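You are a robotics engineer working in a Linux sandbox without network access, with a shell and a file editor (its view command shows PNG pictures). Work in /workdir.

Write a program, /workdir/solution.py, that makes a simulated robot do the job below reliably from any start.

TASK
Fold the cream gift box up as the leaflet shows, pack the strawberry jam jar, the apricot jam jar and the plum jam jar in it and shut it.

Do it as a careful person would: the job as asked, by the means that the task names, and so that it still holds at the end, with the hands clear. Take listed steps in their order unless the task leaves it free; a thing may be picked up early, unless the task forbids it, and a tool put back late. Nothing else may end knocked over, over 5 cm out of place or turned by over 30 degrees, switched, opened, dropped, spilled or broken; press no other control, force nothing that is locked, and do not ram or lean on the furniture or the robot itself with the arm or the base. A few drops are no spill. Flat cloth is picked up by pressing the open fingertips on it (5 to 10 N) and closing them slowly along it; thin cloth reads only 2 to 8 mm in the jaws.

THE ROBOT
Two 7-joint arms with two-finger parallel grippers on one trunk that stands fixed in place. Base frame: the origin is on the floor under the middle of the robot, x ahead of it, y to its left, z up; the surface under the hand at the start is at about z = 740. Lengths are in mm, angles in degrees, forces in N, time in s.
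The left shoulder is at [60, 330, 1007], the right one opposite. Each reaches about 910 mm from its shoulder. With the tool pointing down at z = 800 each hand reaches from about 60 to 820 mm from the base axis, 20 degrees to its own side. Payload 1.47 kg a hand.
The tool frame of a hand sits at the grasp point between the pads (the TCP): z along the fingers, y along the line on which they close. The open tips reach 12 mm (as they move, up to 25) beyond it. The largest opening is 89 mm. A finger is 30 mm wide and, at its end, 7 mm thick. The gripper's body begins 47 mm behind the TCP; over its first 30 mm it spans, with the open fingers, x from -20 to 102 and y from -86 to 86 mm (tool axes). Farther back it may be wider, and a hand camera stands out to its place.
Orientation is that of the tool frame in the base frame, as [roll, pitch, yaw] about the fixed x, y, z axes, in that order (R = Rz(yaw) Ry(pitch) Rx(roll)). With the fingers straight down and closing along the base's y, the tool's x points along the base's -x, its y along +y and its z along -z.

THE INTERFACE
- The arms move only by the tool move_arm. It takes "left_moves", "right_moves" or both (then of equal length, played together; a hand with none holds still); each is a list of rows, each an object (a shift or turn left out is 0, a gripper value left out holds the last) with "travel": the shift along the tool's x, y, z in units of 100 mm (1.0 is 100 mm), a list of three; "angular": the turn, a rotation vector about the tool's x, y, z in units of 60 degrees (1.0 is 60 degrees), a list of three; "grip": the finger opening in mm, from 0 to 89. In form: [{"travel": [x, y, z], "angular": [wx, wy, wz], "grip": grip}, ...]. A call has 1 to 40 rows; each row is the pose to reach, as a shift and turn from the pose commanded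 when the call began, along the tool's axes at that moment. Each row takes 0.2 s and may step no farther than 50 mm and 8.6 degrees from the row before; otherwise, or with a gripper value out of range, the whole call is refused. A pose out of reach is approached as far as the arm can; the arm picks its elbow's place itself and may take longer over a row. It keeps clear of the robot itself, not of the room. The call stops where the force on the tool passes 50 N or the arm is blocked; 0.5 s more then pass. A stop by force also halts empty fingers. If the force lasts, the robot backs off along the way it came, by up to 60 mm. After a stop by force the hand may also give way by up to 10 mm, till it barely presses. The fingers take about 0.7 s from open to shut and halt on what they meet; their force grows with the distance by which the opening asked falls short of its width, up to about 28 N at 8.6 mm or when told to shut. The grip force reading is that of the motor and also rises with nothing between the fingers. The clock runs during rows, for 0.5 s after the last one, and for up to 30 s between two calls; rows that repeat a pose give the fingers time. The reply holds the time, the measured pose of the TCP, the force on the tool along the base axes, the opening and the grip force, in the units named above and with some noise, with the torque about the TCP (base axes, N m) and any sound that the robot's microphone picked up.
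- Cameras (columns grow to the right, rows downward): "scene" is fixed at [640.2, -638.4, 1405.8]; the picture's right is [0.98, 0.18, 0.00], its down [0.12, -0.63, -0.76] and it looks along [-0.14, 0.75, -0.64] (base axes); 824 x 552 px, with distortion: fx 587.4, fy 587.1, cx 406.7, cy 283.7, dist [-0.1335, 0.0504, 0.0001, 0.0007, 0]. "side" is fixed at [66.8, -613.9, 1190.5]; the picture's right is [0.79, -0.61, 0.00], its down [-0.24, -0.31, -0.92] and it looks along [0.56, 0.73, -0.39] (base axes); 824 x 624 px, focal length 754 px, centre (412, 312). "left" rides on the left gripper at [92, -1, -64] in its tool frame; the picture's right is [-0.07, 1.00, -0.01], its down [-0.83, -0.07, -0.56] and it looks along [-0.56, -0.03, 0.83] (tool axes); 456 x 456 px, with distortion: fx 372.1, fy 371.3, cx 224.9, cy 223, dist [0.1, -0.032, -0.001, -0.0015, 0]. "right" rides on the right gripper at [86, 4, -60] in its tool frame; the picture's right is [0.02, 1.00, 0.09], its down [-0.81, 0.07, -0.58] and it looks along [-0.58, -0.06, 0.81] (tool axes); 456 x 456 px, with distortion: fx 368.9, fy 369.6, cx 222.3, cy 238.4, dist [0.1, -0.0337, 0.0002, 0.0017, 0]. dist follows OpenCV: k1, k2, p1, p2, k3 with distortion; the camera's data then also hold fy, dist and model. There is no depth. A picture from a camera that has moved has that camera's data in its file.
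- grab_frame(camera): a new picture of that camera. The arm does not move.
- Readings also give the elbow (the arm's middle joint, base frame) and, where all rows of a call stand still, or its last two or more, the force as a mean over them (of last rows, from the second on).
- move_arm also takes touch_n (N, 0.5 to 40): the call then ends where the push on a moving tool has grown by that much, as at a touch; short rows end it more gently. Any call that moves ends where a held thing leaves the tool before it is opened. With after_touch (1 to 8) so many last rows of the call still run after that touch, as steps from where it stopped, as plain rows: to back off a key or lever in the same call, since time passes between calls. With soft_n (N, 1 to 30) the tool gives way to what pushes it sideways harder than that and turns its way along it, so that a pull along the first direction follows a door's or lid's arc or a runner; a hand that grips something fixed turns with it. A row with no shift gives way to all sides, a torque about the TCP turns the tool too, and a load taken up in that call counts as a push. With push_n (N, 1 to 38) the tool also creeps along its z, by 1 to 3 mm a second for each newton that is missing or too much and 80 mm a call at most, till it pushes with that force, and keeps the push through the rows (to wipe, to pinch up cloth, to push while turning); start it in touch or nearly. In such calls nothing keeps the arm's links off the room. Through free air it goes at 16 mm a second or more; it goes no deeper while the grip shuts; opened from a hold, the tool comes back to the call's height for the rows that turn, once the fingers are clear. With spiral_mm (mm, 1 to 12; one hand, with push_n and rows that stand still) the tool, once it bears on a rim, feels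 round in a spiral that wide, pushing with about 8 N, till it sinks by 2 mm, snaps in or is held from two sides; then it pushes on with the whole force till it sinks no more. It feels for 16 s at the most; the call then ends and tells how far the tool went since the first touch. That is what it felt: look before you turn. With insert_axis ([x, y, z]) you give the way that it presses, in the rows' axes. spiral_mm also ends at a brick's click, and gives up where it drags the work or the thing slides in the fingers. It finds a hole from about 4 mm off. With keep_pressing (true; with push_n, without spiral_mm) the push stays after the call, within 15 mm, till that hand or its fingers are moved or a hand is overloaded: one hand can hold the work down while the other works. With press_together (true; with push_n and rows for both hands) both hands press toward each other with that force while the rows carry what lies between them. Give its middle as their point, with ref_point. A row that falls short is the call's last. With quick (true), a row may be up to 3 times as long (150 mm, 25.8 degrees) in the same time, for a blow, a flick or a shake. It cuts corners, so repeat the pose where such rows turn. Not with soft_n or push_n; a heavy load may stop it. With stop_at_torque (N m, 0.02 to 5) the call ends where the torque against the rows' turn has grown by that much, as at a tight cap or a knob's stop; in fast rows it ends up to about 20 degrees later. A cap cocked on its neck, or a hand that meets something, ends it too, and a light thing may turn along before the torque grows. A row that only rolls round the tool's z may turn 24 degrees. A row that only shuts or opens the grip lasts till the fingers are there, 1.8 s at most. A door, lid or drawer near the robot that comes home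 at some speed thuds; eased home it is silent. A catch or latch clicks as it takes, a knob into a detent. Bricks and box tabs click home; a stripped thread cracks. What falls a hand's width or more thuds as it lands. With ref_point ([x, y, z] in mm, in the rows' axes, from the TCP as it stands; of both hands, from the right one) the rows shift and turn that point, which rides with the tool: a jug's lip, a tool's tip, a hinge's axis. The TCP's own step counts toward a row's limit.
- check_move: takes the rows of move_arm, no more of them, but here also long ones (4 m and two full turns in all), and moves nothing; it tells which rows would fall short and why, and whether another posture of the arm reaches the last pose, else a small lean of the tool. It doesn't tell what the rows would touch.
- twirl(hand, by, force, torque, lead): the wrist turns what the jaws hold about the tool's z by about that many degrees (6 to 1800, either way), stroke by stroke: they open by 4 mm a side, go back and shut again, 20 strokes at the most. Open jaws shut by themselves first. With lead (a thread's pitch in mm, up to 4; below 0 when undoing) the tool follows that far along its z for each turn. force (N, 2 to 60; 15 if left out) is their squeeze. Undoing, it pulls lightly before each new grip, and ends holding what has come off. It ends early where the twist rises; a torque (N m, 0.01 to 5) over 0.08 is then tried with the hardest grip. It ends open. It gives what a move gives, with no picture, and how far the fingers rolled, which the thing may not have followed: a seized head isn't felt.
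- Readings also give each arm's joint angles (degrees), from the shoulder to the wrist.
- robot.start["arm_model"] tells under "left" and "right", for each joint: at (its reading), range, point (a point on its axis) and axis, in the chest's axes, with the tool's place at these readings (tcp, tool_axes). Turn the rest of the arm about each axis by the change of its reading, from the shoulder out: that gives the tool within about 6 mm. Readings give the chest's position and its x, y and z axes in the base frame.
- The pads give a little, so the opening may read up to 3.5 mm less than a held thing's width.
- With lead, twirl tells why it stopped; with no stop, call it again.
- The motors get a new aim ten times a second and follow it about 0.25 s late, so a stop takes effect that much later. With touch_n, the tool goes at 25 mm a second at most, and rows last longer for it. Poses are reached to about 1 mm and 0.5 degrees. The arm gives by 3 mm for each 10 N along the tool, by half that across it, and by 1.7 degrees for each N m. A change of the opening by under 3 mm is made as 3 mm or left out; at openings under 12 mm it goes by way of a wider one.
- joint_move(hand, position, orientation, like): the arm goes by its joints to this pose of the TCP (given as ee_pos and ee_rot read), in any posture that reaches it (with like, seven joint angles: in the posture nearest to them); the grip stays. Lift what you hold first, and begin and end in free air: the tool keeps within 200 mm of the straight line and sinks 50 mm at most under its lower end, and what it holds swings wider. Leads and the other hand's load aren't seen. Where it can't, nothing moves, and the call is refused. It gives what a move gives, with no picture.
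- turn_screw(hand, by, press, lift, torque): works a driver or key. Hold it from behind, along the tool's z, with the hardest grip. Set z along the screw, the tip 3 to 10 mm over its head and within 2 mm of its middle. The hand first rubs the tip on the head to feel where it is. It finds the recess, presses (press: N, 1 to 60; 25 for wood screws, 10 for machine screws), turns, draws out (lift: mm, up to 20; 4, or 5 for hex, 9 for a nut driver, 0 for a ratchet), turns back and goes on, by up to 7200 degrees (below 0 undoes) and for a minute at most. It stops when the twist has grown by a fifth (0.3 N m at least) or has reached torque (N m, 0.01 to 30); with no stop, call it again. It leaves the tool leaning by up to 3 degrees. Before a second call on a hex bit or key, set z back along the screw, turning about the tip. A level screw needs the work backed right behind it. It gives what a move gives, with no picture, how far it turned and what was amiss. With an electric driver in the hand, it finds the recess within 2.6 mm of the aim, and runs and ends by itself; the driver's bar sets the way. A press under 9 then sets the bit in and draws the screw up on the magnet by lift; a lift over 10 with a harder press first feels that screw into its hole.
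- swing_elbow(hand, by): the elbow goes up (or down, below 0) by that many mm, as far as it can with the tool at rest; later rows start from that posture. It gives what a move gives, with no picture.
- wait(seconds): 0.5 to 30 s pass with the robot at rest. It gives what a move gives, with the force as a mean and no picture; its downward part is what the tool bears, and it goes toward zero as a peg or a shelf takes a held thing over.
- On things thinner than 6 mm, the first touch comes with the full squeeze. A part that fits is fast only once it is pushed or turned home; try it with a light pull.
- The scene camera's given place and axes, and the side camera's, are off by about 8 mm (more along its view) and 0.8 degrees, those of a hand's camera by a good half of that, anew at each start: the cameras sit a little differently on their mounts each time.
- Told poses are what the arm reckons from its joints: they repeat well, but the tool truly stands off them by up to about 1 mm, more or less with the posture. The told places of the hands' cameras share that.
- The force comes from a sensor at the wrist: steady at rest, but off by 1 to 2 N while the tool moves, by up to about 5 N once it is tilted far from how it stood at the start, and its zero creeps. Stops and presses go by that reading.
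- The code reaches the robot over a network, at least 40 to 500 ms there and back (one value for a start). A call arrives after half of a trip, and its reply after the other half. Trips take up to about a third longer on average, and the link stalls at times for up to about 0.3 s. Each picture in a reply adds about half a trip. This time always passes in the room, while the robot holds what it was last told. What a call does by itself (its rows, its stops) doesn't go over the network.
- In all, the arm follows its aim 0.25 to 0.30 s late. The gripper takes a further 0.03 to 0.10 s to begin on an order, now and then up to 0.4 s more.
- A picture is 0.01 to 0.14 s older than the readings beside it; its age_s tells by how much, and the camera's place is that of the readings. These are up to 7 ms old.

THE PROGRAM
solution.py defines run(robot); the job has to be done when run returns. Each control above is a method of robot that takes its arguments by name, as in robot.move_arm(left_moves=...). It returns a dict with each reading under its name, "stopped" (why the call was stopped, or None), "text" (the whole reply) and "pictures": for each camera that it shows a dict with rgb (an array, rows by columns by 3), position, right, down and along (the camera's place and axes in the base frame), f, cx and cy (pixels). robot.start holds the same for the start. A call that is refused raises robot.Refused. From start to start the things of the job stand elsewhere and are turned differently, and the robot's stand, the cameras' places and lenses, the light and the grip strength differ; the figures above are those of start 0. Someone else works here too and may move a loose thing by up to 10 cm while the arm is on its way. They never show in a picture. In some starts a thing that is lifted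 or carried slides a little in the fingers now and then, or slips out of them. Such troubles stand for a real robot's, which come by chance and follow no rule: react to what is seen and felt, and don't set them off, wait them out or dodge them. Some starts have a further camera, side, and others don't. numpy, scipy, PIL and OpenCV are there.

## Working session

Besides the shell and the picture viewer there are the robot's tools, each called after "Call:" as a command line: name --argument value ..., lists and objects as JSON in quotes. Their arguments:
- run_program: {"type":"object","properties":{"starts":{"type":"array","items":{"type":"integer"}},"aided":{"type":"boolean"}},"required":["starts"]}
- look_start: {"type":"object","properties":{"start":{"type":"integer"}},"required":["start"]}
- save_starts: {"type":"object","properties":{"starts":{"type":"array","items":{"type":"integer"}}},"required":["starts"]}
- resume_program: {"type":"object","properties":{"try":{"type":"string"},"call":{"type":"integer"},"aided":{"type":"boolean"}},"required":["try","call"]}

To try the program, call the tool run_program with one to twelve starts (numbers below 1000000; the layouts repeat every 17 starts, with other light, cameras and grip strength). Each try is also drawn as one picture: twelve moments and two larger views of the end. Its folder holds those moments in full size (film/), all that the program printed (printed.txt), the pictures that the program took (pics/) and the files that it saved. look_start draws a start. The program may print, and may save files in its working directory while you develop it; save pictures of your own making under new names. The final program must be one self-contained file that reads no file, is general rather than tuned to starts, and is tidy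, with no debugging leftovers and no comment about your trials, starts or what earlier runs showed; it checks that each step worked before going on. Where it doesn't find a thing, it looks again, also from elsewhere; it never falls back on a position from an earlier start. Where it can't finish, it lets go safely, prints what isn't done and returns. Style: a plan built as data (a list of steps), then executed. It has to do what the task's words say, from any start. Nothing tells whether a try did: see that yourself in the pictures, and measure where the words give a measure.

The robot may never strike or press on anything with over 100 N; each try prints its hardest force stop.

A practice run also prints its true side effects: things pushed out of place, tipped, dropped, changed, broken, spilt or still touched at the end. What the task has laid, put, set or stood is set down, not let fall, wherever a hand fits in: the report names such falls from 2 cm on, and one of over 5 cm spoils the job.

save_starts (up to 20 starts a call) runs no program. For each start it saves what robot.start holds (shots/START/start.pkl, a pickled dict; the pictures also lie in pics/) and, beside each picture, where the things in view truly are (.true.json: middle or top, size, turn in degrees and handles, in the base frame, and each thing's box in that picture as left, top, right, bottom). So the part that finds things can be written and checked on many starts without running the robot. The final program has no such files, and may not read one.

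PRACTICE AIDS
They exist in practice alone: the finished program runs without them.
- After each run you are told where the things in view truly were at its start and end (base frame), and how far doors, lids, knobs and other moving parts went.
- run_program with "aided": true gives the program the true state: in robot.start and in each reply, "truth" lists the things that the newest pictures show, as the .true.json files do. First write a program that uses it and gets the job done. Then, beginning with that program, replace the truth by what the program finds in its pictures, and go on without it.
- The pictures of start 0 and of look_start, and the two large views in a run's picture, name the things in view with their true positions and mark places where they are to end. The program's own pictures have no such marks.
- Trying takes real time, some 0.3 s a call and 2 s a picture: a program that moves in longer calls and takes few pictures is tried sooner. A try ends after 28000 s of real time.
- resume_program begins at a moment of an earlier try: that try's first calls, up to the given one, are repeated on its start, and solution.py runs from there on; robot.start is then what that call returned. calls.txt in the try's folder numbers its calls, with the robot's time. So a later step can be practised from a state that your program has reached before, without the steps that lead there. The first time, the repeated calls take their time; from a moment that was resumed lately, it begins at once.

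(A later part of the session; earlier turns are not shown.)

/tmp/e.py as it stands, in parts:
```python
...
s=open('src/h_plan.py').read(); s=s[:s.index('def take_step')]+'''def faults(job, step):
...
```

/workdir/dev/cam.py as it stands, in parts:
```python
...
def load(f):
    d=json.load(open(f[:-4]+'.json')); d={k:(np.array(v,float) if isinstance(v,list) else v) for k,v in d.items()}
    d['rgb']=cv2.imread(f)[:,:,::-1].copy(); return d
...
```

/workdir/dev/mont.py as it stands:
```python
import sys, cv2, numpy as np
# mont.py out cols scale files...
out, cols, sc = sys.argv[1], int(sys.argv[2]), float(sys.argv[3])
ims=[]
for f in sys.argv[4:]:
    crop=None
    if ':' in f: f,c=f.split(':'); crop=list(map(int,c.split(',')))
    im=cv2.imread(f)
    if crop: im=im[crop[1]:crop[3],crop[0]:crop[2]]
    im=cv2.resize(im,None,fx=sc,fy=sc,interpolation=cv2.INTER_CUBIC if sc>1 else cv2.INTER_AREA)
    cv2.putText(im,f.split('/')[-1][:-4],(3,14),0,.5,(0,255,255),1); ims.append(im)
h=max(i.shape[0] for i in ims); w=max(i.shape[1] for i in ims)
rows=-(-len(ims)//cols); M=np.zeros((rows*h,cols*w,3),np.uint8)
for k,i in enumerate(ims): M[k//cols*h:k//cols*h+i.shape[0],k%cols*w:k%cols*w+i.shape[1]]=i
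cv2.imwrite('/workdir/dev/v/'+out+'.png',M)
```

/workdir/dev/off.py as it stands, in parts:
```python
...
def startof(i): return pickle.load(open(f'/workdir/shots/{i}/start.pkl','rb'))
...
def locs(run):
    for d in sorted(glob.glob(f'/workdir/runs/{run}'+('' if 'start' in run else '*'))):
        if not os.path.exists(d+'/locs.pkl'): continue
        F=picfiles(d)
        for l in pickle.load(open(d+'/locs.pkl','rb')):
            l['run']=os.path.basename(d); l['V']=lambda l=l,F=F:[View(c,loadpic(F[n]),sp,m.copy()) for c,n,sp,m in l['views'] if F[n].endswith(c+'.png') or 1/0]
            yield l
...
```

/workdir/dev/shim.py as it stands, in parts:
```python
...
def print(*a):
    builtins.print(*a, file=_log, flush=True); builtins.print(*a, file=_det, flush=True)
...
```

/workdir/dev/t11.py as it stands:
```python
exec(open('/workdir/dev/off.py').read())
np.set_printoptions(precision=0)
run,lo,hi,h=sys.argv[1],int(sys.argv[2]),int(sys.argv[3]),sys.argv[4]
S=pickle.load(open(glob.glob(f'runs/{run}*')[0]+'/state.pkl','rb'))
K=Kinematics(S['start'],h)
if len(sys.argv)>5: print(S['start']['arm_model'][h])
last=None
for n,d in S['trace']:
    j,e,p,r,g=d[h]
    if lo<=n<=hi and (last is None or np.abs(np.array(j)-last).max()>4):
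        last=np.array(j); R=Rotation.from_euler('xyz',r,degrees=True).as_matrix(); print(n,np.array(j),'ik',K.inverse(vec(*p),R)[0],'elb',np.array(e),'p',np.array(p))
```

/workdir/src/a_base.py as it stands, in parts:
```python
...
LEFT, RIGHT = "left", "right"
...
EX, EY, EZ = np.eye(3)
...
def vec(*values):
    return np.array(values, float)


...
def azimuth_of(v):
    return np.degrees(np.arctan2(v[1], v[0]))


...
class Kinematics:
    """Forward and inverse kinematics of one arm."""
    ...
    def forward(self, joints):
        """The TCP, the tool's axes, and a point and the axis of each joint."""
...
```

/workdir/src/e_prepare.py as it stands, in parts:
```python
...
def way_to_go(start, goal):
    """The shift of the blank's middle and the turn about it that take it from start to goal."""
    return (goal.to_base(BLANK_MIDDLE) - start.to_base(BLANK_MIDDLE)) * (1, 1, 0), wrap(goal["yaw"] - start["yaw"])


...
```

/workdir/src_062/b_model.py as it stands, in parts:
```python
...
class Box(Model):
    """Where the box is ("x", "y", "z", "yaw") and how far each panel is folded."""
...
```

```bash
cd /workdir; python3 dev/sm.py 063
```

```text
== 063_start1
1 [34] t=51 set aside the jars that are in the way
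 SETBACK the jar slipped out of the fingers
5 [268] t=369 bend the right back ear up
 SETBACK the right back ear stands at 5 degrees
30 [661] t=988 bend the lid's wings
 loc 542 0.61 err[-1. 0.8 1. 0.5] llw=-11(48) rlw=52(47)
34 [731] t=1090 shut the lid
 loc 233 0.49 err[0.6 5. 1. 0.5] l=95(89) tf=83(91)
35 [752] t=1125 take the hands away
 loc 322 0.61 err[0.4 1.6 1. 0.2] l=93(89) tf=81(91)
The box is folded, packed and shut.
END
  elbow 0
== 063_start3
13 [249] t=407 let go of the left side
 loc 687 0.77 err[ 0.2 0.7 0.8 -0.1] bw=83(84) l=12(0)
16 [285] t=466 bend the left side up
 loc 618 0.73 err[-0.4 0.6 0.8 0.2] l=16(0) lwt=14
17 [302] t=495 raise the left side
 loc 651 0.70 err[-0.4 0.7 0.8 0.3] l=12(0) low=39
18 [318] t=524 roll the left inner wall in
 loc 498 0.70 err[-0. 0.1 0.8 0.2] l=15(-1) low=91
20 [347] t=590 let go of the base
 loc 673 0.69 err[ 0. -0.3 0.8 0.2] l=8(-1)
23 [375] t=637 bend the right side up
 loc 549 0.68 err[ 0. -0.5 0.8 0.1] l=8(-1) rwt=11(10)
24 [388] t=660 raise the right side
 loc 619 0.65 err[-0.3 0. 0.8 0.2] l=10(-1) row=41
35 [601] t=1014 take the hands away
The box is folded, packed and shut.
END
  elbow 358.0
== 063_start5
5 [140] t=196 bend the right back ear up
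 SETBACK the right back ear stands at 4 degrees
27 [442] t=718 pack the first jar
 !! J6 459
28 [475] t=763 pack the second jar
 !! J6 492
29 [508] t=809 pack the third jar
 !! J6 531
34 [601] t=942 shut the lid
 !! 602 right hand OOR row 12 (row 12: the arm is stretched; short by 7.0 mm and 7.0 degrees)
 loc 225 0.74 err[ 1. 4.3 0.5 -0.7] l=54(49) tf=81(50)
 loc 229 0.72 err[-1.1 1.7 0.5 -0.2] l=54(49) tf=84(50)
 SETBACK the lid stands at 54 degrees
34 [636] t=996 shut the lid
 !! 637 right hand OOR row 12 (row 12: the arm is stretched; short by 9.0 mm and 6.0 degrees)
 loc 229 0.76 err[ 1.1 4.2 0.5 -0.6] l=53(52) tf=81(50)
 loc 219 0.62 err[-1.9 0.4 0.5 0.2] l=57(52) tf=86(50)
 SETBACK the lid stands at 57 degrees
34 [671] t=1049 shut the lid
 !! 672 right hand OOR row 12 (row 12: the arm is stretched; short by 9.0 mm and 6.0 degrees)
 loc 239 0.70 err[ 1.4 5.3 0.5 -0.2] l=54(53) tf=81(50) rlw=98(91)
 loc 213 0.64 err[-1.6 1.1 0.5 0.3] l=59(53) tf=82(50) rlw=99(91)
 SETBACK the lid stands at 59 degrees
Not done: shut the lid; take the hands away.
END
  elbow 388.0
== 063_start6
28 [398] t=699 pack the second jar
 loc 244 0.53 err[0.1 2.2 0.3 0. ] l=-7(-1)
30 [461] t=786 bend the lid's wings
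 loc 520 0.68 err[-0.3 -0.4 0.3 0. ] l=-7(0) llw=-6(48) rlw=62(48)
 loc 391 0.73 err[ 0.1 0.1 0.3 -0.1] llw=58(48) rlw=60(48)
34 [530] t=898 shut the lid
 loc 195 0.85 err[ 1.2 3.2 0.3 -0.8] l=93(90) tf=83(90)
35 [550] t=935 take the hands away
 loc 218 0.77 err[ 0.7 -2.2 0.3 -1. ] l=93(90) tf=84(90)
The box is folded, packed and shut.
END
  elbow 0
== 063_start7
27 [441] t=727 pack the first jar
 !! J6 456
28 [472] t=768 pack the second jar
 !! J6 488
29 [504] t=811 pack the third jar
 !! J6 518
34 [590] t=935 shut the lid
 loc 237 0.68 err[ 2.9 3.1 0.5 -0.9] l=55(51) tf=96(43)
 loc 248 0.59 err[ 2.6 0.6 0.5 -1.4] l=56(51) tf=88(43)
 SETBACK the lid stands at 56 degrees
 loc 242 0.62 err[ 2.4 0.3 0.5 -1.3] l=56(51) tf=84(43)
34 [625] t=989 shut the lid
 loc 232 0.70 err[ 3.4 3.7 0.5 -1.2] l=57(53) tf=94(43)
 loc 254 0.59 err[ 2.6 1.2 0.5 -1.3] l=57(53) tf=92(43)
 SETBACK the lid stands at 57 degrees
 loc 215 0.62 err[ 2.5 0. 0.5 -1.3] l=85(53) tf=87(43)
34 [660] t=1041 shut the lid
 loc 251 0.61 err[ 2.6 3.4 0.5 -0.9] l=87(53) tf=86(43)
35 [674] t=1063 take the hands away
 loc 273 0.70 err[0.9 1.1 0.5 0.3] l=91(53) tf=84(43)
The box is folded, packed and shut.
END
  elbow 369.9
== 063_start8
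2 [115] t=166 slide the blank to the work place
 SETBACK the blank does not follow the hand
27 [600] t=936 pack the first jar
 !! J6 615
28 [631] t=978 pack the second jar
 !! J6 649
30 [694] t=1057 bend the lid's wings
 loc 457 0.61 err[-1.9 0. 0.4 0.2] l=-5(0) llw=57(47) rlw=56(48)
34 [750] t=1140 shut the lid
 loc 232 0.51 err[ 1. 2.7 0.4 -0.6] l=88(89)
35 [771] t=1176 take the hands away
The box is folded, packed and shut.
END
  elbow 354.9
== 063_start13
35 [619] t=840 take the hands away
The box is folded, packed and shut.
END
  elbow 373.9
== 063_start14
25 [387] t=584 roll the right inner wall in
 SETBACK the inner wall did not come down
 loc 548 0.60 err[ 1.6 -0.9 0.8 0.9] row=93 rwt=89(56)
25 [400] t=612 roll the right inner wall in
 loc 396 0.68 err[ 0.6 -0.1 0.8 0.6] row=99(90)
 SETBACK the right outer wall stands at 97 degrees
25 [428] t=666 roll the right inner wall in
 loc 396 0.67 err[1.6 0. 0.8 0.6] row=99(90)
 SETBACK the right outer wall stands at 97 degrees
Not done: roll the right inner wall in; let go of the left wall; pack the first jar; pack the second jar; pack the third jar; bend the lid's wings; fo
END
  elbow 0
```

```bash
cd /workdir && cat dev/d.sh; for r in 063_start7:589:604 063_start6:529:544; do IFS=: read a b c <<< "$r"; sh dev/d.sh $a $b $c 400 | sed -E 's/ (lbe|lfe|liw|low|lwt|rbe|rfe|riw|row|rwt)=[-0-9]+//g; s/g0 //'| cut -c1-150; done; python3 dev/t11.py 063_start7 589 604 right
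```

```text
# d.sh run from to
cd /workdir; awk -v a=$2 -v b=$3 '{ if (match($0,/^ \[[0-9]+\]/)) n=substr($0,3,RLENGTH-3)+0; if (n>=a && n<=b) print }' runs/$1*/detail.txt | sed 's/\.[0-9]\b//g; s/\. / /g; s/\.\]/]/g; s/  */ /g; s/\[ /[/g' | cut -c1-${4:-170}
 [591] 940 | l [41 72 38] F[0 0 0] |*r [-35 61 220] F[-0 0 0] g50 bw=91 fw=89 llw=90 l=3 rlw=90 tf=38 @449,55,742/-93/0
 [592] 944 | l [41 72 38] F[0 1 0] |*r [-36 -8 132] F[0 -2 4 ] g51 bw=91 fw=89 llw=90 l=38 rlw=90 tf=63 @449,56,742/-93/0
 [593] 947 | l [41 73 38] F[0 3 0] |*r [-37 -20 118 ] F[-0 -4 4] g47 bw=91 fw=89 llw=90 l=50 rlw=90 tf=70 @450,56,742/-94/0
 [594] 948 | l [42 75 38] F[-0 6 0] |*r [-38 -28 101] F[-0 -6 3] g42 bw=90 fw=89 llw=90 l=62 rlw=90 tf=80 @451,57,742/-94/0
 [595] 950 | l [42 75 38] F[-0 7 0] |*r [-38 -30 91] F[0 -7 3] g38 bw=90 fw=90 llw=90 l=68 rlw=90 tf=92 @451,57,742/-93/0
 [596] 952 | l [43 76 38] F[0 8 0] |*r [-38 -34 83] F[0 -8 3] g37 bw=90 fw=91 llw=90 l=74 rlw=90 tf=89 @452,57,742/-93/0
 [597] 953 | l [43 76 38] F[0 9 0] |*r [-39 -37 75] F[0 -9 4 ] g37 bw=91 fw=91 llw=90 l=78 rlw=90 tf=85 @453,57,742/-93/0
 [598] 955 | l [43 75 38] F[0 7 0] |*r [-37 -38 68] F[0 -5 3] g42 bw=91 fw=91 llw=90 l=82 rlw=90 tf=78 @453,57,742/-93/0
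 [599] 957 | l [42 73 38] F[1 4 1] |*r [-35 -39 69] F[1 -2 1] g49 bw=91 fw=91 llw=90 l=81 rlw=90 tf=59 @451,56,742/-92/0
 [600] 959 | l [41 72 37] F[0 2 0] |*r [-36 -40 71 ] F[0 0 1] g47 bw=91 fw=91 llw=90 l=79 rlw=90 tf=54 @450,56,742/-92/0
 [601] 960 | l [41 72 37] F[0 1 0] |*r [-36 -41 67] F[0 -0 1] g46 bw=91 fw=91 llw=90 l=85 rlw=90 tf=49 @449,56,742/-92/0
 [602] 962 | l [41 72 37] F[0 1 0] |*r [-36 -39 65] F[1 2 6] g47 bw=91 fw=91 llw=90 l=86 rlw=90 tf=43 @449,56,742/-92/0
 [603] 964 | l [41 72 37] F[0 1 0] |*r [-36 -42 101] F[-0 0 0] g46 bw=91 fw=91 llw=90 l=62 rlw=90 tf=43 @449,56,742/-92/0
 [604] 965 | l [41 72 37] F[0 1 0] |*r [-35 -42 192] F[-0 0 -0] g46 bw=91 fw=91 llw=90 l=51 rlw=90 tf=43 @449,56,742/-92/0
 [531] 904 | l [41 73 38] F[2 0 -0] |*r [-35 62 221] F[-0 -0 0] g50 bw=90 fw=89 llw=92 rlw=90 tf=44 @454,14,735/-89/0
 [532] 908 | l [41 72 38] F[2 0 -0] |*r [-35 -6 133] F[-0 -1 3] g50 bw=91 fw=89 llw=92 l=34 rlw=90 tf=74 @454,14,735/-89/0
 [533] 910 | l [41 73 38] F[1 1 -0] |*r [-35 -18 118] F[-0 -3 3] g46 bw=91 fw=89 llw=92 l=46 rlw=90 tf=83 @455,14,735/-90/0
 [534] 912 | l [41 73 38] F[1 3 -0] |*r [-36 -25 102] F[-1 -4 3] g41 bw=91 fw=89 llw=92 l=56 rlw=90 tf=97 @456,14,735/-90/0
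 [535] 915 | l [41 74 38] F[2 4 -0] |*r [-36 -27 91] F[-0 -5 2] g36 bw=91 fw=89 llw=92 l=62 rlw=90 tf=107 @456,14,735/-90/0
 [536] 916 | l [41 74 38] F[1 4 -0] |*r [-35 -29 83] F[-0 -5 2] g36 bw=91 fw=89 llw=92 l=68 rlw=90 tf=110 @456,14,735/-90/0
 [537] 918 | l [41 74 38] F[1 4 -0] |*r [-35 -32 74] F[-1 -4 1] g36 bw=91 fw=89 llw=92 l=74 rlw=90 tf=108 @456,14,735/-90/0
 [538] 920 | l [41 74 38] F[1 4 -0] |*r [-35 -35 70] F[-0 -4 4] g42 bw=91 fw=90 llw=92 l=75 rlw=90 tf=102 @456,14,735/-90/0
 [539] 922 | l [40 73 38] F[2 0 -0] |*r [-34 -37 70] F[-0 -0 0] g48 bw=91 fw=90 llw=92 l=75 rlw=90 tf=101 @454,14,735/-89/0
 [540] 923 | l [40 72 38] F[2 0 -0] |*r [-34 -39 72] F[0 1 2] g49 bw=91 fw=90 llw=92 l=77 rlw=90 tf=100 @454,14,735/-88/0
 [541] 925 | l [40 72 38] F[1 0 -0] |*r [-35 -41 69 ] F[1 -0 2] g48 bw=91 fw=90 llw=92 l=84 rlw=90 tf=95 @454,14,735/-88/0
 [542] 926 | l [40 72 38] F[2 0 -0] |*r [-35 -41 63] F[-1 -1 2] g48 bw=91 fw=89 llw=92 l=90 rlw=90 tf=90 @454,14,735/-88/0
 [543] 928 | l [40 72 38] F[2 0 -0] |*r [-34 -41 102] F[-0 -0 0] g48 bw=91 fw=89 llw=92 l=90 rlw=90 tf=90 @454,14,735/-88/0
 [544] 930 | l [40 73 38] F[2 0 -0] |*r [-34 -41 192] F[-0 -0 -0] g48 bw=91 fw=89 llw=92 l=90 rlw=90 tf=90 @454,14,735/-88/0
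591 [ 27.  52.  28.  39.  -8. 104. -40.] ik [ 37.  50.   0.  39.  12. 104. -48.] elb [ 280. -189. 1149.] p [519.  86. 985.]
592 [ 20.  38.  31.  81.  -4.  78. -38.] ik [ 42.  34.   0.  80.  13.  79. -49.] elb [ 252. -231. 1212.] p [450.  92. 897.]
593 [ 22.  27.  30.  98. -11.  60. -31.] ik [ 48.  24.   0.  98.   4.  60. -41.] elb [ 211. -239. 1247.] p [432.  94. 884.]
594 [ 29.  20.  26. 112. -26.  46. -17.] ik [ 53.  18.   0. 112. -14.  44. -24.] elb [ 177. -239. 1265.] p [418.  95. 868.]
595 [ 35.  19.  21. 117. -40.  41.  -2.] ik [ 55.  17.   0. 118. -31.  38.  -8.] elb [ 163. -234. 1269.] p [412.  96. 858.]
596 [ 40.  18.  18. 120. -52.  39.  10.] ik [ 57.  17.   0. 121. -46.  35.   7.] elb [ 156. -228. 1269.] p [405.  96. 848.]
597 [ 44.  19.  16. 121. -61.  40.  20.] ik [ 59.  18.   0. 122. -55.  36.  17.] elb [ 154. -220. 1267.] p [400.  97. 839.]
599 [ 35.  20.  21. 118. -41.  39.  -1.] ik [ 55.  19.   0. 119. -31.  35.  -7.] elb [ 170. -229. 1264.] p [403.  94. 834.]
600 [ 27.  24.  27. 112. -22.  45. -19.] ik [ 52.  22.   0. 112.  -7.  43. -29.] elb [ 194. -235. 1255.] p [408.  94. 837.]
601 [ 22.  30.  31. 104. -13.  53. -29.] ik [ 49.  26.   0. 105.   5.  52. -41.] elb [ 220. -236. 1240.] p [411.  94. 834.]
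603 [ 21.  28.  32. 100. -10.  60. -31.] ik [ 48.  25.   0. 100.   7.  60. -42.] elb [ 216. -241. 1244.] p [412.  93. 868.]
604 [ 20.  23.  34.  92.  -6.  73. -32.] ik [ 48.  19.   0.  93.   6.  73. -41.] elb [ 194. -251. 1261.] p [411.  93. 958.]
```

```bash
cd /workdir && python3 dev/t11.py 063_start5 452 474 left; cat > dev/el.py <<'E'
import pickle,glob,sys,numpy as np
np.set_printoptions(precision=0,suppress=True,linewidth=200)
for d in sorted(glob.glob(f'/workdir/runs/{sys.argv[1]}*')):
    S=pickle.load(open(d+'/state.pkl','rb')); steps=sorted(S['steps']); W={}
    for n,t in S['trace']:
        st=S['steps'][max([s for s in steps if s<n] or steps[:1])][0]
        j,e,p,r,g=t['left']
        if e[1]>350 and e[1]>W.get((st,'e'),[0])[0]: W[st,'e']=(e[1],n,np.array(j),np.array(p))
        for h in ('left','right'):
            j,e,p,r,g=t[h]
            if j[5]<8 and -j[5]>W.get((st,h[0]+'6'),[-99])[0]: W[st,h[0]+'6']=(-j[5],n,np.array(j),np.array(p))
    for k,v in W.items(): print(d.split('_')[-1],k,*v)
E
python3 dev/el.py 063
```

```text
453 [   9.   25.   -1.  114.  -30.   31. -107.] ik [   8.   25.    0.  114.  -30.   31. -106.] elb [ 230.  305. 1250.] p [638. 281. 817.]
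457 [  -4.    4.    4.  133.  -19.   27. -138.] ik [  -0.    4.    0.  133.  -19.   27. -138.] elb [ 132.  331. 1296.] p [564. 346. 883.]
458 [  12.  -29.  -20.  165.  -16.   23. -176.] ik [ -4. -28.   0. 166.   5.  22. 170.] elb [ -33.  368. 1287.] p [412. 351. 884.]
459 [  17.  -10.  -22.  168.  -31.    2. -156.] ik [   2.  -10.    0.  169.   -3.    1. -176.] elb [  63.  349. 1304.] p [412. 311. 808.]
465 [  30.   -0.    1.  146.  -31.   19. -122.] ik [  32.   -0.    0.  146.  -31.   19. -122.] elb [ 104.  303. 1300.] p [443. 100. 843.]
466 [  30.    6.   -1.  146.  -43.   13. -112.] ik [  30.    7.    0.  146.  -43.   13. -112.] elb [ 134.  288. 1292.] p [443. 100. 804.]
469 [  29.    3.    2.  146.  -35.   16. -119.] ik [  31.    3.    0.  146.  -35.   16. -119.] elb [ 119.  295. 1297.] p [443. 100. 823.]
470 [  21.  -31.  -22.  164.  -24.   26. -162.] ik [   3.  -29.    0.  165.   -0.   24. -178.] elb [ -34.  388. 1283.] p [411. 311. 890.]
start1 (27, 'l6') -4.0 583 [   1.   -1.    9.  158.  -40.    4. -132.] [441. 227. 801.]
start1 (28, 'l6') -4.3 614 [   3.   -1.    7.  158.  -40.    4. -132.] [440. 227. 801.]
start1 (29, 'l6') -3.9 645 [  -3.   -1.   13.  158.  -39.    4. -133.] [440. 227. 800.]
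start13 (3, 'e') 354.0 111 [  19.  -24.    0.  138.    0.   66. -123.] [388. 214. 981.]
start13 (13, 'e') 373.9 256 [  28.  -27.   -5.  156.   -3.   51. -147.] [339. 208. 890.]
start13 (15, 'e') 351.9 277 [-10.  23.   8. 121.  51.  53. 138.] [539. 222. 807.]
start13 (16, 'e') 353.9 299 [  16.  -26.   -2.  161.   -1.   45. -157.] [342. 259. 860.]
start13 (18, 'e') 353.0 337 [  19.  -27.    5.  156.    3.   51. -151.] [340. 209. 890.]
start13 (27, 'l6') -3.2 445 [   1.  -13.    7.  170.  -11.    3. -163.] [402. 276. 814.]
start13 (27, 'e') 359.9 458 [  17.  -29.   -1.  164.  -11.   27. -156.] [401. 237. 895.]
start13 (28, 'l6') -5.1 485 [   4.  -12.    9.  167.  -23.    5. -146.] [401. 237. 814.]
start13 (28, 'e') 356.0 496 [  16.  -30.    1.  164.  -10.   27. -157.] [401. 236. 897.]
start13 (29, 'l6') -5.6 521 [   8.  -11.    3.  167.  -30.    6. -141.] [402. 237. 813.]
start13 (29, 'e') 371.0 532 [  21.  -30.   -6.  164.  -17.   27. -152.] [399. 237. 895.]
start13 (30, 'e') 351.0 552 [ 20. -20.  -3. 148.  33.  38. -65.] [434. 162. 942.]
start14 (0, 'e') 373.2 1 [  31.  -23.  -11.  124.   -4.   78. -158.] [ 408.  219. 1056.]
start3 (3, 'e') 351.1 111 [  28.  -17.   -4.  132.   -1.   65. -114.] [412. 179. 980.]
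start3 (13, 'e') 358.0 256 [  28.  -20.   -4.  153.   -2.   47. -143.] [361. 198. 879.]
start3 (16, 'e') 356.0 296 [  27.  -19.   -7.  155.   -3.   44. -146.] [364. 220. 858.]
start3 (30, 'e') 350.9 537 [ 35. -14. -13. 143.  29.  32. -56.] [462. 127. 940.]
start5 (1, 'e') 350.1 69 [-12.  10.   2. 140. -44.  26. -82.] [492. 430. 790.]
start5 (13, 'e') 358.1 275 [  12.  -28.   -9.  160.   -6.   49. -164.] [352. 311. 875.]
start5 (15, 'e') 381.9 297 [-19.  27.   8. 115.  44.  59. 135.] [550. 296. 802.]
start5 (17, 'e') 361.9 326 [-17.  10.  -3. 138.  45.  59. 125.] [432. 333. 810.]
start5 (27, 'e') 388.0 470 [  21.  -31.  -22.  164.  -24.   26. -162.] [411. 311. 890.]
start5 (27, 'l6') -2.1 459 [  17.  -10.  -22.  168.  -31.    2. -156.] [412. 311. 808.]
start5 (28, 'e') 373.1 503 [  16.  -30.  -16.  164.  -17.   26. -167.] [412. 312. 890.]
start5 (28, 'l6') -1.2 492 [   4.  -10.   -3.  169.   -8.    1. -173.] [412. 311. 808.]
start5 (29, 'e') 380.9 542 [  19.  -30.  -20.  164.  -21.   26. -165.] [411. 312. 889.]
start5 (29, 'l6') -1.7 531 [   7.  -10.   -8.  168.  -16.    2. -166.] [412. 310. 808.]
start5 (30, 'e') 386.8 548 [  20.  -32.  -22.  157.   -6.   40. -149.] [409. 321. 919.]
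start5 (31, 'e') 359.0 570 [ -13.   13.   -2.  129.   55.   73. -142.] [476. 264. 870.]
start5 (33, 'e') 377.0 594 [-11.  38.  -4. 100.  52.  89. -55.] [546. 262. 835.]
start5 (34, 'e') 354.1 700 [ -7.  30.   0. 111.  55.  82. -53.] [518. 194. 851.]
start6 (27, 'l6') -5.0 382 [   5.   -1.    6.  158.  -45.    5. -125.] [434. 224. 799.]
start6 (28, 'l6') -4.9 413 [  -2.   -1.   12.  158.  -44.    5. -126.] [435. 222. 799.]
start6 (29, 'l6') -4.7 445 [   0.   -1.   10.  158.  -45.    5. -124.] [435. 222. 799.]
start7 (13, 'e') 354.9 272 [  18.  -22.   -7.  155.   -3.   47. -159.] [371. 266. 875.]
start7 (15, 'e') 369.9 295 [-15.  29.  10. 113.  46.  56. 139.] [568. 247. 801.]
start7 (16, 'e') 354.1 314 [  18.  -20.  -10.  157.   -5.   43. -162.] [373. 287. 854.]
start7 (17, 'e') 350.1 323 [-11.  11.  -1. 137.  49.  56. 129.] [449. 286. 811.]
start7 (18, 'e') 353.1 349 [  20.  -22.   -3.  153.   -2.   48. -156.] [370. 237. 883.]
start7 (27, 'l6') -2.1 456 [  -0.   -6.    7.  164.  -21.    2. -155.] [431. 265. 807.]
start7 (28, 'l6') -2.3 488 [   2.   -5.    5.  163.  -18.    2. -159.] [431. 265. 807.]
start7 (29, 'l6') -1.9 518 [  -5.   -6.   13.  164.  -12.    2. -162.] [431. 265. 808.]
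start7 (30, 'e') 351.1 535 [  12.  -25.   -6.  154.    7.   37. -152.] [428. 274. 919.]
start7 (33, 'e') 351.0 583 [ -4.  40.  -7.  98.  57.  87. -53.] [565. 216. 834.]
start7 (35, 'e') 353.1 675 [ -4.  40.  -7.  96.  56.  88. -53.] [567. 220. 835.]
start8 (13, 'e') 350.1 435 [  20.  -19.   -5.  153.   -2.   46. -156.] [379. 247. 871.]
start8 (15, 'e') 354.9 455 [ -9.  30.   6. 111.  49.  56. 139.] [577. 229. 798.]
start8 (17, 'e') 351.1 484 [-13.  12.   4. 136.  50.  54. 131.] [459. 266. 807.]
start8 (27, 'l6') -2.7 615 [  -5.   -3.   14.  160.  -28.    3. -146.] [440. 243. 805.]
start8 (28, 'l6') -2.6 649 [  -0.   -2.    9.  160.  -29.    3. -146.] [441. 245. 805.]
start8 (29, 'l6') -3.0 678 [  -3.   -3.   11.  160.  -28.    3. -147.] [440. 247. 805.]
```

```bash
cd /workdir/dev && cat > t20.py <<'E'
"""distance of left arm parts to the wall (table's left edge)"""
from off import *
for d in sorted(glob.glob(f'/workdir/runs/{sys.argv[1]}*')):
    S=pickle.load(open(d+'/state.pkl','rb')); T=S['table']
    if not T: continue
    n=T['normal']; left=np.cross(EZ,n); g=T['grid']; dep=g@n-T['edge']; lat=g@left
    e=[lat[(T['room']>0)&(dep>a)&(dep<a+40)].max(initial=0) for a in range(40,400,40)]; wall=np.median(e)
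    K=Kinematics({**startof(0),**S['start']},LEFT); R=[]; steps=sorted(S['steps'])
    for c,t in S['trace']:
        _,_,p,a=K.forward(vec(*t['left'][0])); ax=a[3]*np.sign(a[3]@left)
        R.append((wall-p[3]@left,wall-p[4]@left,wall-p[6]@left,c,S['steps'][max([s for s in steps if s<c] or steps[:1])][0]))
    R=np.array(R)
    print(d.split('/')[-1],f'az {azimuth_of(n):.0f} edge {T["edge"]} wall-shoulder {wall-K.shoulder@left:.0f}',*[f'{k} {R[:,i].min():.0f}@{R[R[:,i].argmin(),4]:.0f}' for i,k in enumerate(('elbow','wrist','flange'))])
E
python3 t20.py 06[23]
```

```text
062_start13 az -1 edge 227 wall-shoulder 143 elbow 97@3 wrist 113@1 flange 95@0
062_start2 az -7 edge 415 wall-shoulder 146 elbow 124@0 wrist 118@35 flange 130@2
062_start4 az -2 edge 262 wall-shoulder 165 elbow 120@3 wrist 106@35 flange 110@0
062_start5 az 0 edge 262 wall-shoulder 200 elbow 101@3 wrist 120@0 flange 95@0
062_start7 az 6 edge 353 wall-shoulder 164 elbow 146@0 wrist 100@0 flange 84@0
063_start1 az -6 edge 300 wall-shoulder 200 elbow 159@35 wrist 94@35 flange 142@17
063_start13 az -1 edge 227 wall-shoulder 143 elbow 100@13 wrist 82@35 flange 95@0
063_start14 az 3 edge 419 wall-shoulder 154 elbow 109@0 wrist 150@17 flange 180@17
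063_start3 az -6 edge 255 wall-shoulder 180 elbow 151@15 wrist 101@35 flange 91@0
063_start5 az 0 edge 262 wall-shoulder 200 elbow 141@27 wrist 74@33 flange 95@0
063_start6 az -1 edge 333 wall-shoulder 149 elbow 131@13 wrist 90@35 flange 89@0
063_start7 az 6 edge 353 wall-shoulder 164 elbow 133@13 wrist 105@0 flange 85@0
063_start8 az 3 edge 314 wall-shoulder 164 elbow 143@13 wrist 130@17 flange 138@0
```

```bash
cd /workdir && python3 dev/mont.py out 2 0.7 shots/13/pics/*scene.png shots/5/pics/*scene.png shots/10/pics/*scene.png shots/15/pics/*scene.png
```

```text
(no output)
```

View /workdir/dev/v/out.png

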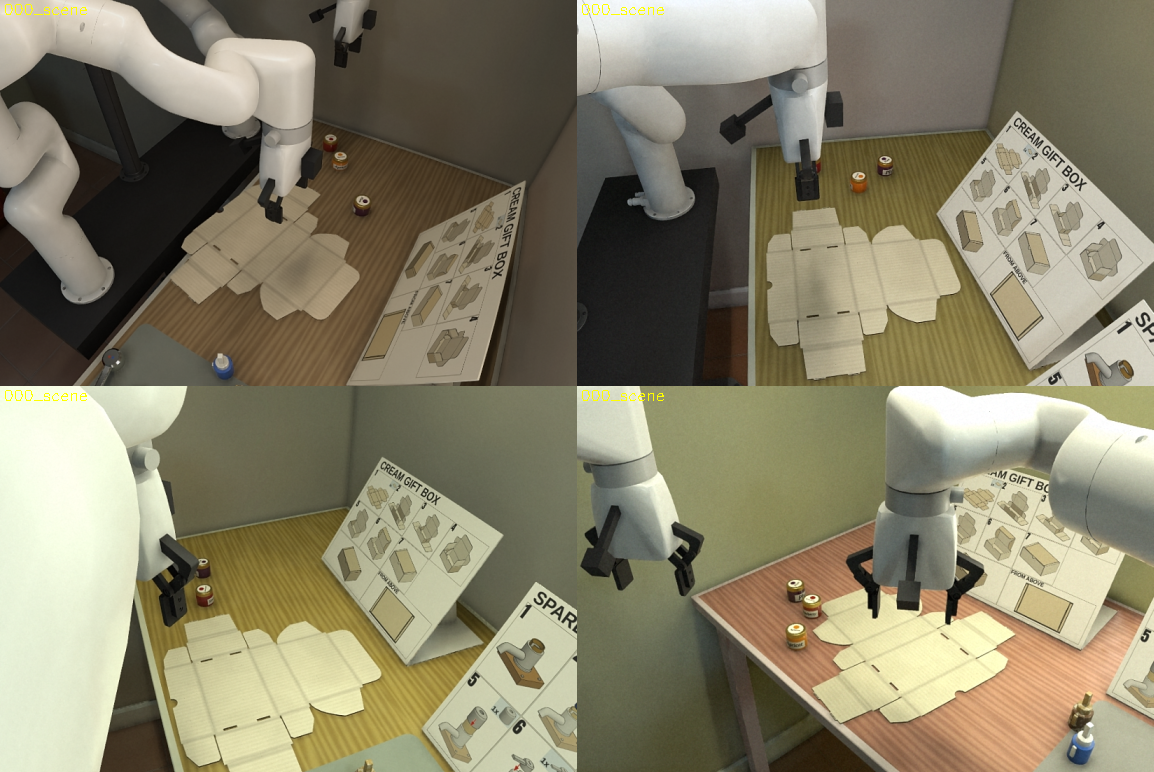

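```bash
cd /workdir && F='s/ (lbe|lfe|liw|low|lwt)=[-0-9]+//g; s/\| l \[[^]]*\] F\[[^]]*\] g[0-9]* //'; sh dev/d.sh 063_start5 141 168 400 | sed -E "$F" | grep -v "JM\|!!" | cut -c1-100;  sh dev/d.sh 063_start1 269 278 400 | sed -E "$F" | grep -v "JM\|!!" | cut -c1-100; sh dev/d.sh 063_start14 386 416 400 | sed -E "$F" | grep -v "JM" | cut -c1-130; sh dev/d.sh 063_start8 115 300 400 | grep -o "@.*" | uniq | awk 'NR%2==0' | tr '\n' ' '
```

```text
 [141] 199 |*r [165 77 38] F[0 0 -0] g0 @420,94,743/-93/0
 [142] 201 |*r [165 77 4] F[-0 0 0] g0 @420,94,743/-93/0
 [143] 203 |*r [165 77 -0] F[-0 0 0 ] g0 @420,94,743/-93/0
 [144] 205 |*r [156 78 -0] F[6 -0 2] g0 @420,94,743/-93/0
 [145] 207 |*r [135 78 34] F[0 0 0 ] g0 rbe=4 @421,95,743/-92/0
 [146] 209 |*r [167 78 55] F[-0 0 -0] g0 rbe=4 @421,95,743/-92/0
 [147] 211 |*r [199 0 110] F[0 0 0] g59 @421,95,743/-92/0
 [148] 212 | r [199 0 110 ] F[0 0 -0 ] g59 rbe=4 @421,95,743/-92/0
 loc 853 0.99 err[-0 -0 0 0] rbe=4(4)
 [153] 216 |*r [206 -20 189] F[0 0 0 ] g88 rbe=4 @421,95,743/-92/0
 [154] 218 | r [206 -20 189] F[0 0 -0 ] g88 rbe=4 @421,95,743/-92/0
 loc 1013 1.00 err[-0 -0 0 0] rbe=4(4)
 SETBACK the right back ear stands at 4 degrees
Could not bend the right back ear up: the right back ear stands at 4 degrees.
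 [159] 222 |*r [206 -20 189] F[0 0 -0] g88 rbe=4 @421,95,743/-92/0
 [160] 224 |*r [205 -20 269] F[0 0 0 ] g88 rbe=4 @421,95,743/-92/0
 [161] 227 |*l [35 -1 7] F[-1 -0 21] g62 | r [205 -20 269] F[0 -0 -0] g88 rbe=4 @421,95,743/-92/0
 [162] 228 |*r [206 -20 189] F[0 0 0] g88 rbe=4 @421,95,743/-92/0
 [163] 230 | r [206 -20 189] F[0 0 0] g88 rbe=4 @421,95,743/-92/0
 loc 1008 1.00 err[-0 -0 0 0] rbe=4(4)
5 [167] t=230 bend the right back ear up
 [168] 234 |*r [164 78 39] F[-0 -0 0] g0 rbe=4 @421,95,743/-92/0
 [269] 373 |*r [164 76 38] F[-0 -0 0] g0 @453,13,735/-92/0
 [270] 374 |*r [164 76 3] F[-0 0 0] g0 @453,13,735/-92/0
 [271] 376 |*r [164 76 -0] F[-0 0 0] g0 @453,13,735/-92/0
 [272] 377 |*r [156 78 -0] F[5 -1 2] g0 @454,13,735/-92/0
 [273] 380 |*r [136 78 34] F[-0 0 0 ] g0 rbe=5 @454,13,735/-91/0
 [274] 382 |*r [168 78 55] F[-0 0 0 ] g0 rbe=5 @454,13,735/-91/0
 [275] 383 |*r [199 0 109] F[-0 0 0] g60 @454,13,735/-91/0
 [276] 385 | r [199 0 109] F[-0 0 0] g60 @454,13,735/-92/0
 loc 831 0.96 err[-0 0 1 0] rbe=4
 [269] 357 |*l [113 -117 14] F[1 -2 0] g0 | r [60 -4 2] F[3 -4 22] g32 bw=84 fw=94 rbe=-41 rfe=-38 @
 [270] 361 |*l [59 -28 17] F[1 -1 0] g0 | r [60 -4 2] F[3 -4 22] g32 bw=84 fw=88 rbe=-41 rfe=-38 @41
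 [271] 364 |*l [164 -19 85] F[0 -1 1] g0 | r [60 -4 2] F[3 -4 21] g32 bw=84 fw=83 rbe=-41 rfe=-38 @4
 [272] 366 | r [60 -4 2] F[3 -4 22 ] g32 bw=84 fw=83 rbe=-41 rfe=-38 @413,26,748/-92/0
 loc 718 0.87 err[0 -0 0 0] fw=88(83)(83)
15 [276] t=366 fold the left back ear in
 [277] 370 |*l [184 117 39] F[1 -1 0] g0 | r [60 -4 2] F[3 -4 22 ] g32 bw=84 fw=83 rbe=-41 rfe=-38 @
 [278] 371 |*l [113 117 14 ] F[0 -2 0] g0 | r [60 -4 2] F[3 -4 22] g32 bw=84 fw=83 rbe=-41 rfe=-38 @
 [269] 384 |*l [179 -79 110] F[-0 0 0] g60 | r [58 -3 2] F[4 -3 22] g30 bw=84 fw=96 rbe=-42 rfe=-40 
 [270] 385 | r [58 -3 2] F[4 -3 22] g30 bw=84 fw=96 rbe=-42 rfe=-40 @516,4,737/-98/0
 loc 697 0.84 err[0 0 0 0] bw=83(84)
14 [274] t=385 fold the left front ear in
 [275] 388 | r [58 -3 2] F[4 -3 22] g30 bw=84 fw=96 rbe=-42 rfe=-40 @516,4,737/-98/0
 [276] 392 |*l [185 -117 40] F[-0 0 0] g0 | r [58 -3 2] F[3 -3 21] g30 bw=84 fw=96 rbe=-42 rfe=-40 @
 [277] 394 |*l [113 -118 14 ] F[-0 0 -0] g0 | r [58 -3 2] F[3 -3 21] g30 bw=84 fw=96 rbe=-42 rfe=-40
 [278] 398 |*l [59 -28 18] F[-0 1 0 ] g0 | r [58 -2 2] F[3 -3 21] g30 bw=84 fw=87 rbe=-42 rfe=-40 @5
 [388] 587 |*r [227 -9 120] F[-0 0 -0] g15 bw=88 fw=89 riw=3 rwt=13 @521,3,737/-98/0
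 [389] 591 |*r [108 -3 106] F[0 0 -0] g55 fw=89 riw=7 row=90 rwt=20 @521,3,737/-98/0
 [390] 593 |*r [81 -3 70] F[-0 0 1] g55 rbe=90 rfe=90 riw=14 row=90 rwt=66 @520,3,737/-98/0
 [391] 597 |*r [79 -3 17] F[-1 0 1] g34 rbe=90 rfe=90 riw=51 row=90 rwt=99 @521,2,737/-98/0
 [392] 603 |*r [87 -3 19] F[-3 0 -0] g16 rbe=89 rfe=89 riw=94 row=89 rwt=76 @520,1,738/-97/1
 SETBACK the inner wall did not come down
Could not roll the right inner wall in: the inner wall did not come down.
 [393] 604 |*r [87 -3 19] F[-1 0 -0] g27 rbe=89 rfe=89 riw=86 row=89 rwt=78 @521,3,737/-97/0
 [394] 606 |*r [87 -3 100] F[0 0 -0] g26 rbe=85 rfe=86 riw=48 rwt=56 @521,3,737/-98/0
 [395] 611 |*r [201 -34 190 ] F[0 0 -0] g88 bw=88 fw=89 rwt=56 @520,3,737/-98/0
 [396] 612 | r [202 -34 190] F[0 0 -0] g88 bw=88 fw=89 rwt=56 @520,3,737/-98/0
 loc 548 0.60 err[1 -0 0 0] row=93 rwt=89(56)
25 [400] t=612 roll the right inner wall in
 [401] 616 |*r [146 -3 87] F[-0 0 -0] g49 fw=89 riw=48 row=50 rwt=56 @520,3,737/-98/0
 [402] 620 |*r [78 -3 60] F[1 0 -0] g50 rfe=88 riw=48 row=80 rwt=56 @521,3,738/-97/1
 [403] 624 |*r [79 -4 17 ] F[-1 0 -0] g34 fw=89 rfe=89 riw=73 row=88 rwt=80 @520,2,737/-98/0
 [404] 630 |*r [89 -3 19 ] F[-1 1 -1] g9 rfe=90 riw=109 row=90 rwt=72 @521,2,737/-97/0
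 [405] 635 |*r [89 -2 15] F[-1 0 3] g9 rfe=90 riw=100 row=90 rwt=80 @521,2,737/-97/0
 !! 405 heard click, click
 [406] 638 |*r [87 -3 75] F[0 0 -0] g0 rfe=90 riw=98 row=90 rwt=81 @521,3,737/-98/0
 [407] 642 |*r [85 -2 60] F[0 -7 20] g0 rfe=90 riw=89 row=90 rwt=92 @521,3,737/-97/0
 [408] 643 |*r [86 -3 80] F[-0 0 -0] g0 rfe=90 riw=88 row=90 rwt=91 @520,3,737/-98/0
 [409] 650 |*r [180 -79 109] F[-0 0 -0] g60 bw=89 fw=89 rfe=90 rwt=91 @520,3,737/-98/0
 [410] 651 | r [180 -79 109] F[-0 0 -0] g60 bw=89 fw=89 rfe=90 rwt=91 @521,3,737/-98/0
 loc 396 0.68 err[0 -0 0 0] row=99(90)
 [415] 656 |*r [203 -35 189] F[0 0 -0] g88 bw=89 fw=89 riw=88 @521,3,737/-98/0
 [416] 658 | r [203 -35 189] F[-0 0 -0] g88 bw=89 fw=89 riw=88 @521,3,737/-98/0
 loc 546 0.63 err[0 -0 0 0] row=97
 SETBACK the right outer wall stands at 97 degrees
Could not roll the right inner wall in: the right outer wall stands at 97 degrees.
@513,62,740/145/0 @495,72,740/167/0 @478,69,740/-167/0 @466,58,740/-145/0 @460,44,740/-122/0 @455,29,740/-98/0 @452,31,740/-94/0 @450,31,740/-93/0 
```

```bash
cd /workdir/dev && sed -i 's#runs/\$1\*/detail.txt#runs/$1/detail.txt#' d.sh && cat > t21.py <<'E'
from off import *
np.set_printoptions(precision=0)
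last=None
for l in locs(sys.argv[1]):
    if 'slide' not in l['step']: last=None; continue
    if last is not None:
        a=Box(last); s,t=way_to_go(a,Box(l['prior'])); s2,t2=way_to_go(a,Box(l['got']))
        print(f"{(s@a.axes)[:2]}{t:.0f}>{(s2@a.axes)[:2]}{t2:.0f}".replace('.','').replace('  ',' ').replace('[ ','['),end='  ')
    else: print('\n'+l['run'],end=' ')
    last=l['got']
E
python3 t21.py 063; cd ..; echo; for d in runs/06[23]*; do awk '/bend the right (back|front) ear|bend the (left|right) side/{s=1;next} s&&/\*[lr] \[1[45][0-9]\.?[0-9]* +-?7[0-9]/&&/g0/{match($0,/\*[lr] \[[^]]*\] F\[[^]]*\]/); t=substr($0,RSTART,RLENGTH); sub(/.*F\[ */,"",t); split(t,a," "); f=a[1]} s&&/^ loc/{ if (f!="") {match($0,/r[bf]e=[-0-9]+/); printf "%s>%s ", f, substr($0,RSTART,RLENGTH)}; s=0; f=""}' $d/detail.txt; done
```

```text
063_start1 [-28 -86]6>[-34 -76]0  [-6 -47]6>[-9 -41]3  [2 -6]30>[5 6]24  [-7 -10]30>[-6 5]25  [-7 -13]25>[-6 2]19  [-6 -14]6>[-1 -1]1  [-6 -12]5>[-0 -0]0  [-5 -12]5>[-2 -2]1  [-4 -10]4>[-1 -0]0  [-3 -10]3>[-1 -1]0  [-3 -9]3>[-1 -2]0  
063_start13 [-68 59]6>[-80 57]9  [-0 14]2>[-0 14]2  
063_start14 [-61 -66]1>[-65 -52]-4  [-40 -68]5>[-43 -54]0  [3 -14]5>[4 -10]4  
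063_start3 [18 18]-6>[15 16]-4  
063_start5 [-54  6]-2>[-59  8]-3  
063_start6 [-87 -24]5>[-93 -15]3  [-17 -15]3>[-19 -11]2  
063_start7 [84 -33]6>[95 -35]5  [-5 -0]30>[-2 -1]33  [-1 2]30>[1 3]30  
063_start8 [4 -90]6>[4 -76]-0  [-0 -14]30>[1 -2]23  [-6 -11]30>[-4 2]24  [-7 -12]30>[-5 4]23  [-7 -13]30>[-6 4]23  [-8 -15]30>[-5 0]24  [-9 -13]8>[-3 -3]3  [-6 -10]5>[-1 -1]1  [-5 -9]5>[-1 -1]1  [-4 -8]4>[0 -0]0  [-5 -8]4>[-0 -0]0  [-4 -7]4>[0 -1]0  [0 0]0>[-0 -0]0  [-5 -7]3>[-1 -1]0  
7.5>rbe=18 7.2>rfe=22 5.6>rbe=18 10.>rfe=18 8.3>rbe=18 10.8>rfe=18 5.8>rbe=4 5.8>rbe=25 7.2>rfe=22 5.4>rbe=17 9.6>rfe=17 8.7>rbe=18 7.2>rfe=22 6.6>rbe=18 12.>rfe=19 6.1>rbe=4 6.7>rbe=24 11.9>rfe=18 7.7>rbe=19 12.4>rfe=18 8.>rbe=17 6.5>rfe=22 8.3>rbe=18 13.4>rfe=19 
```

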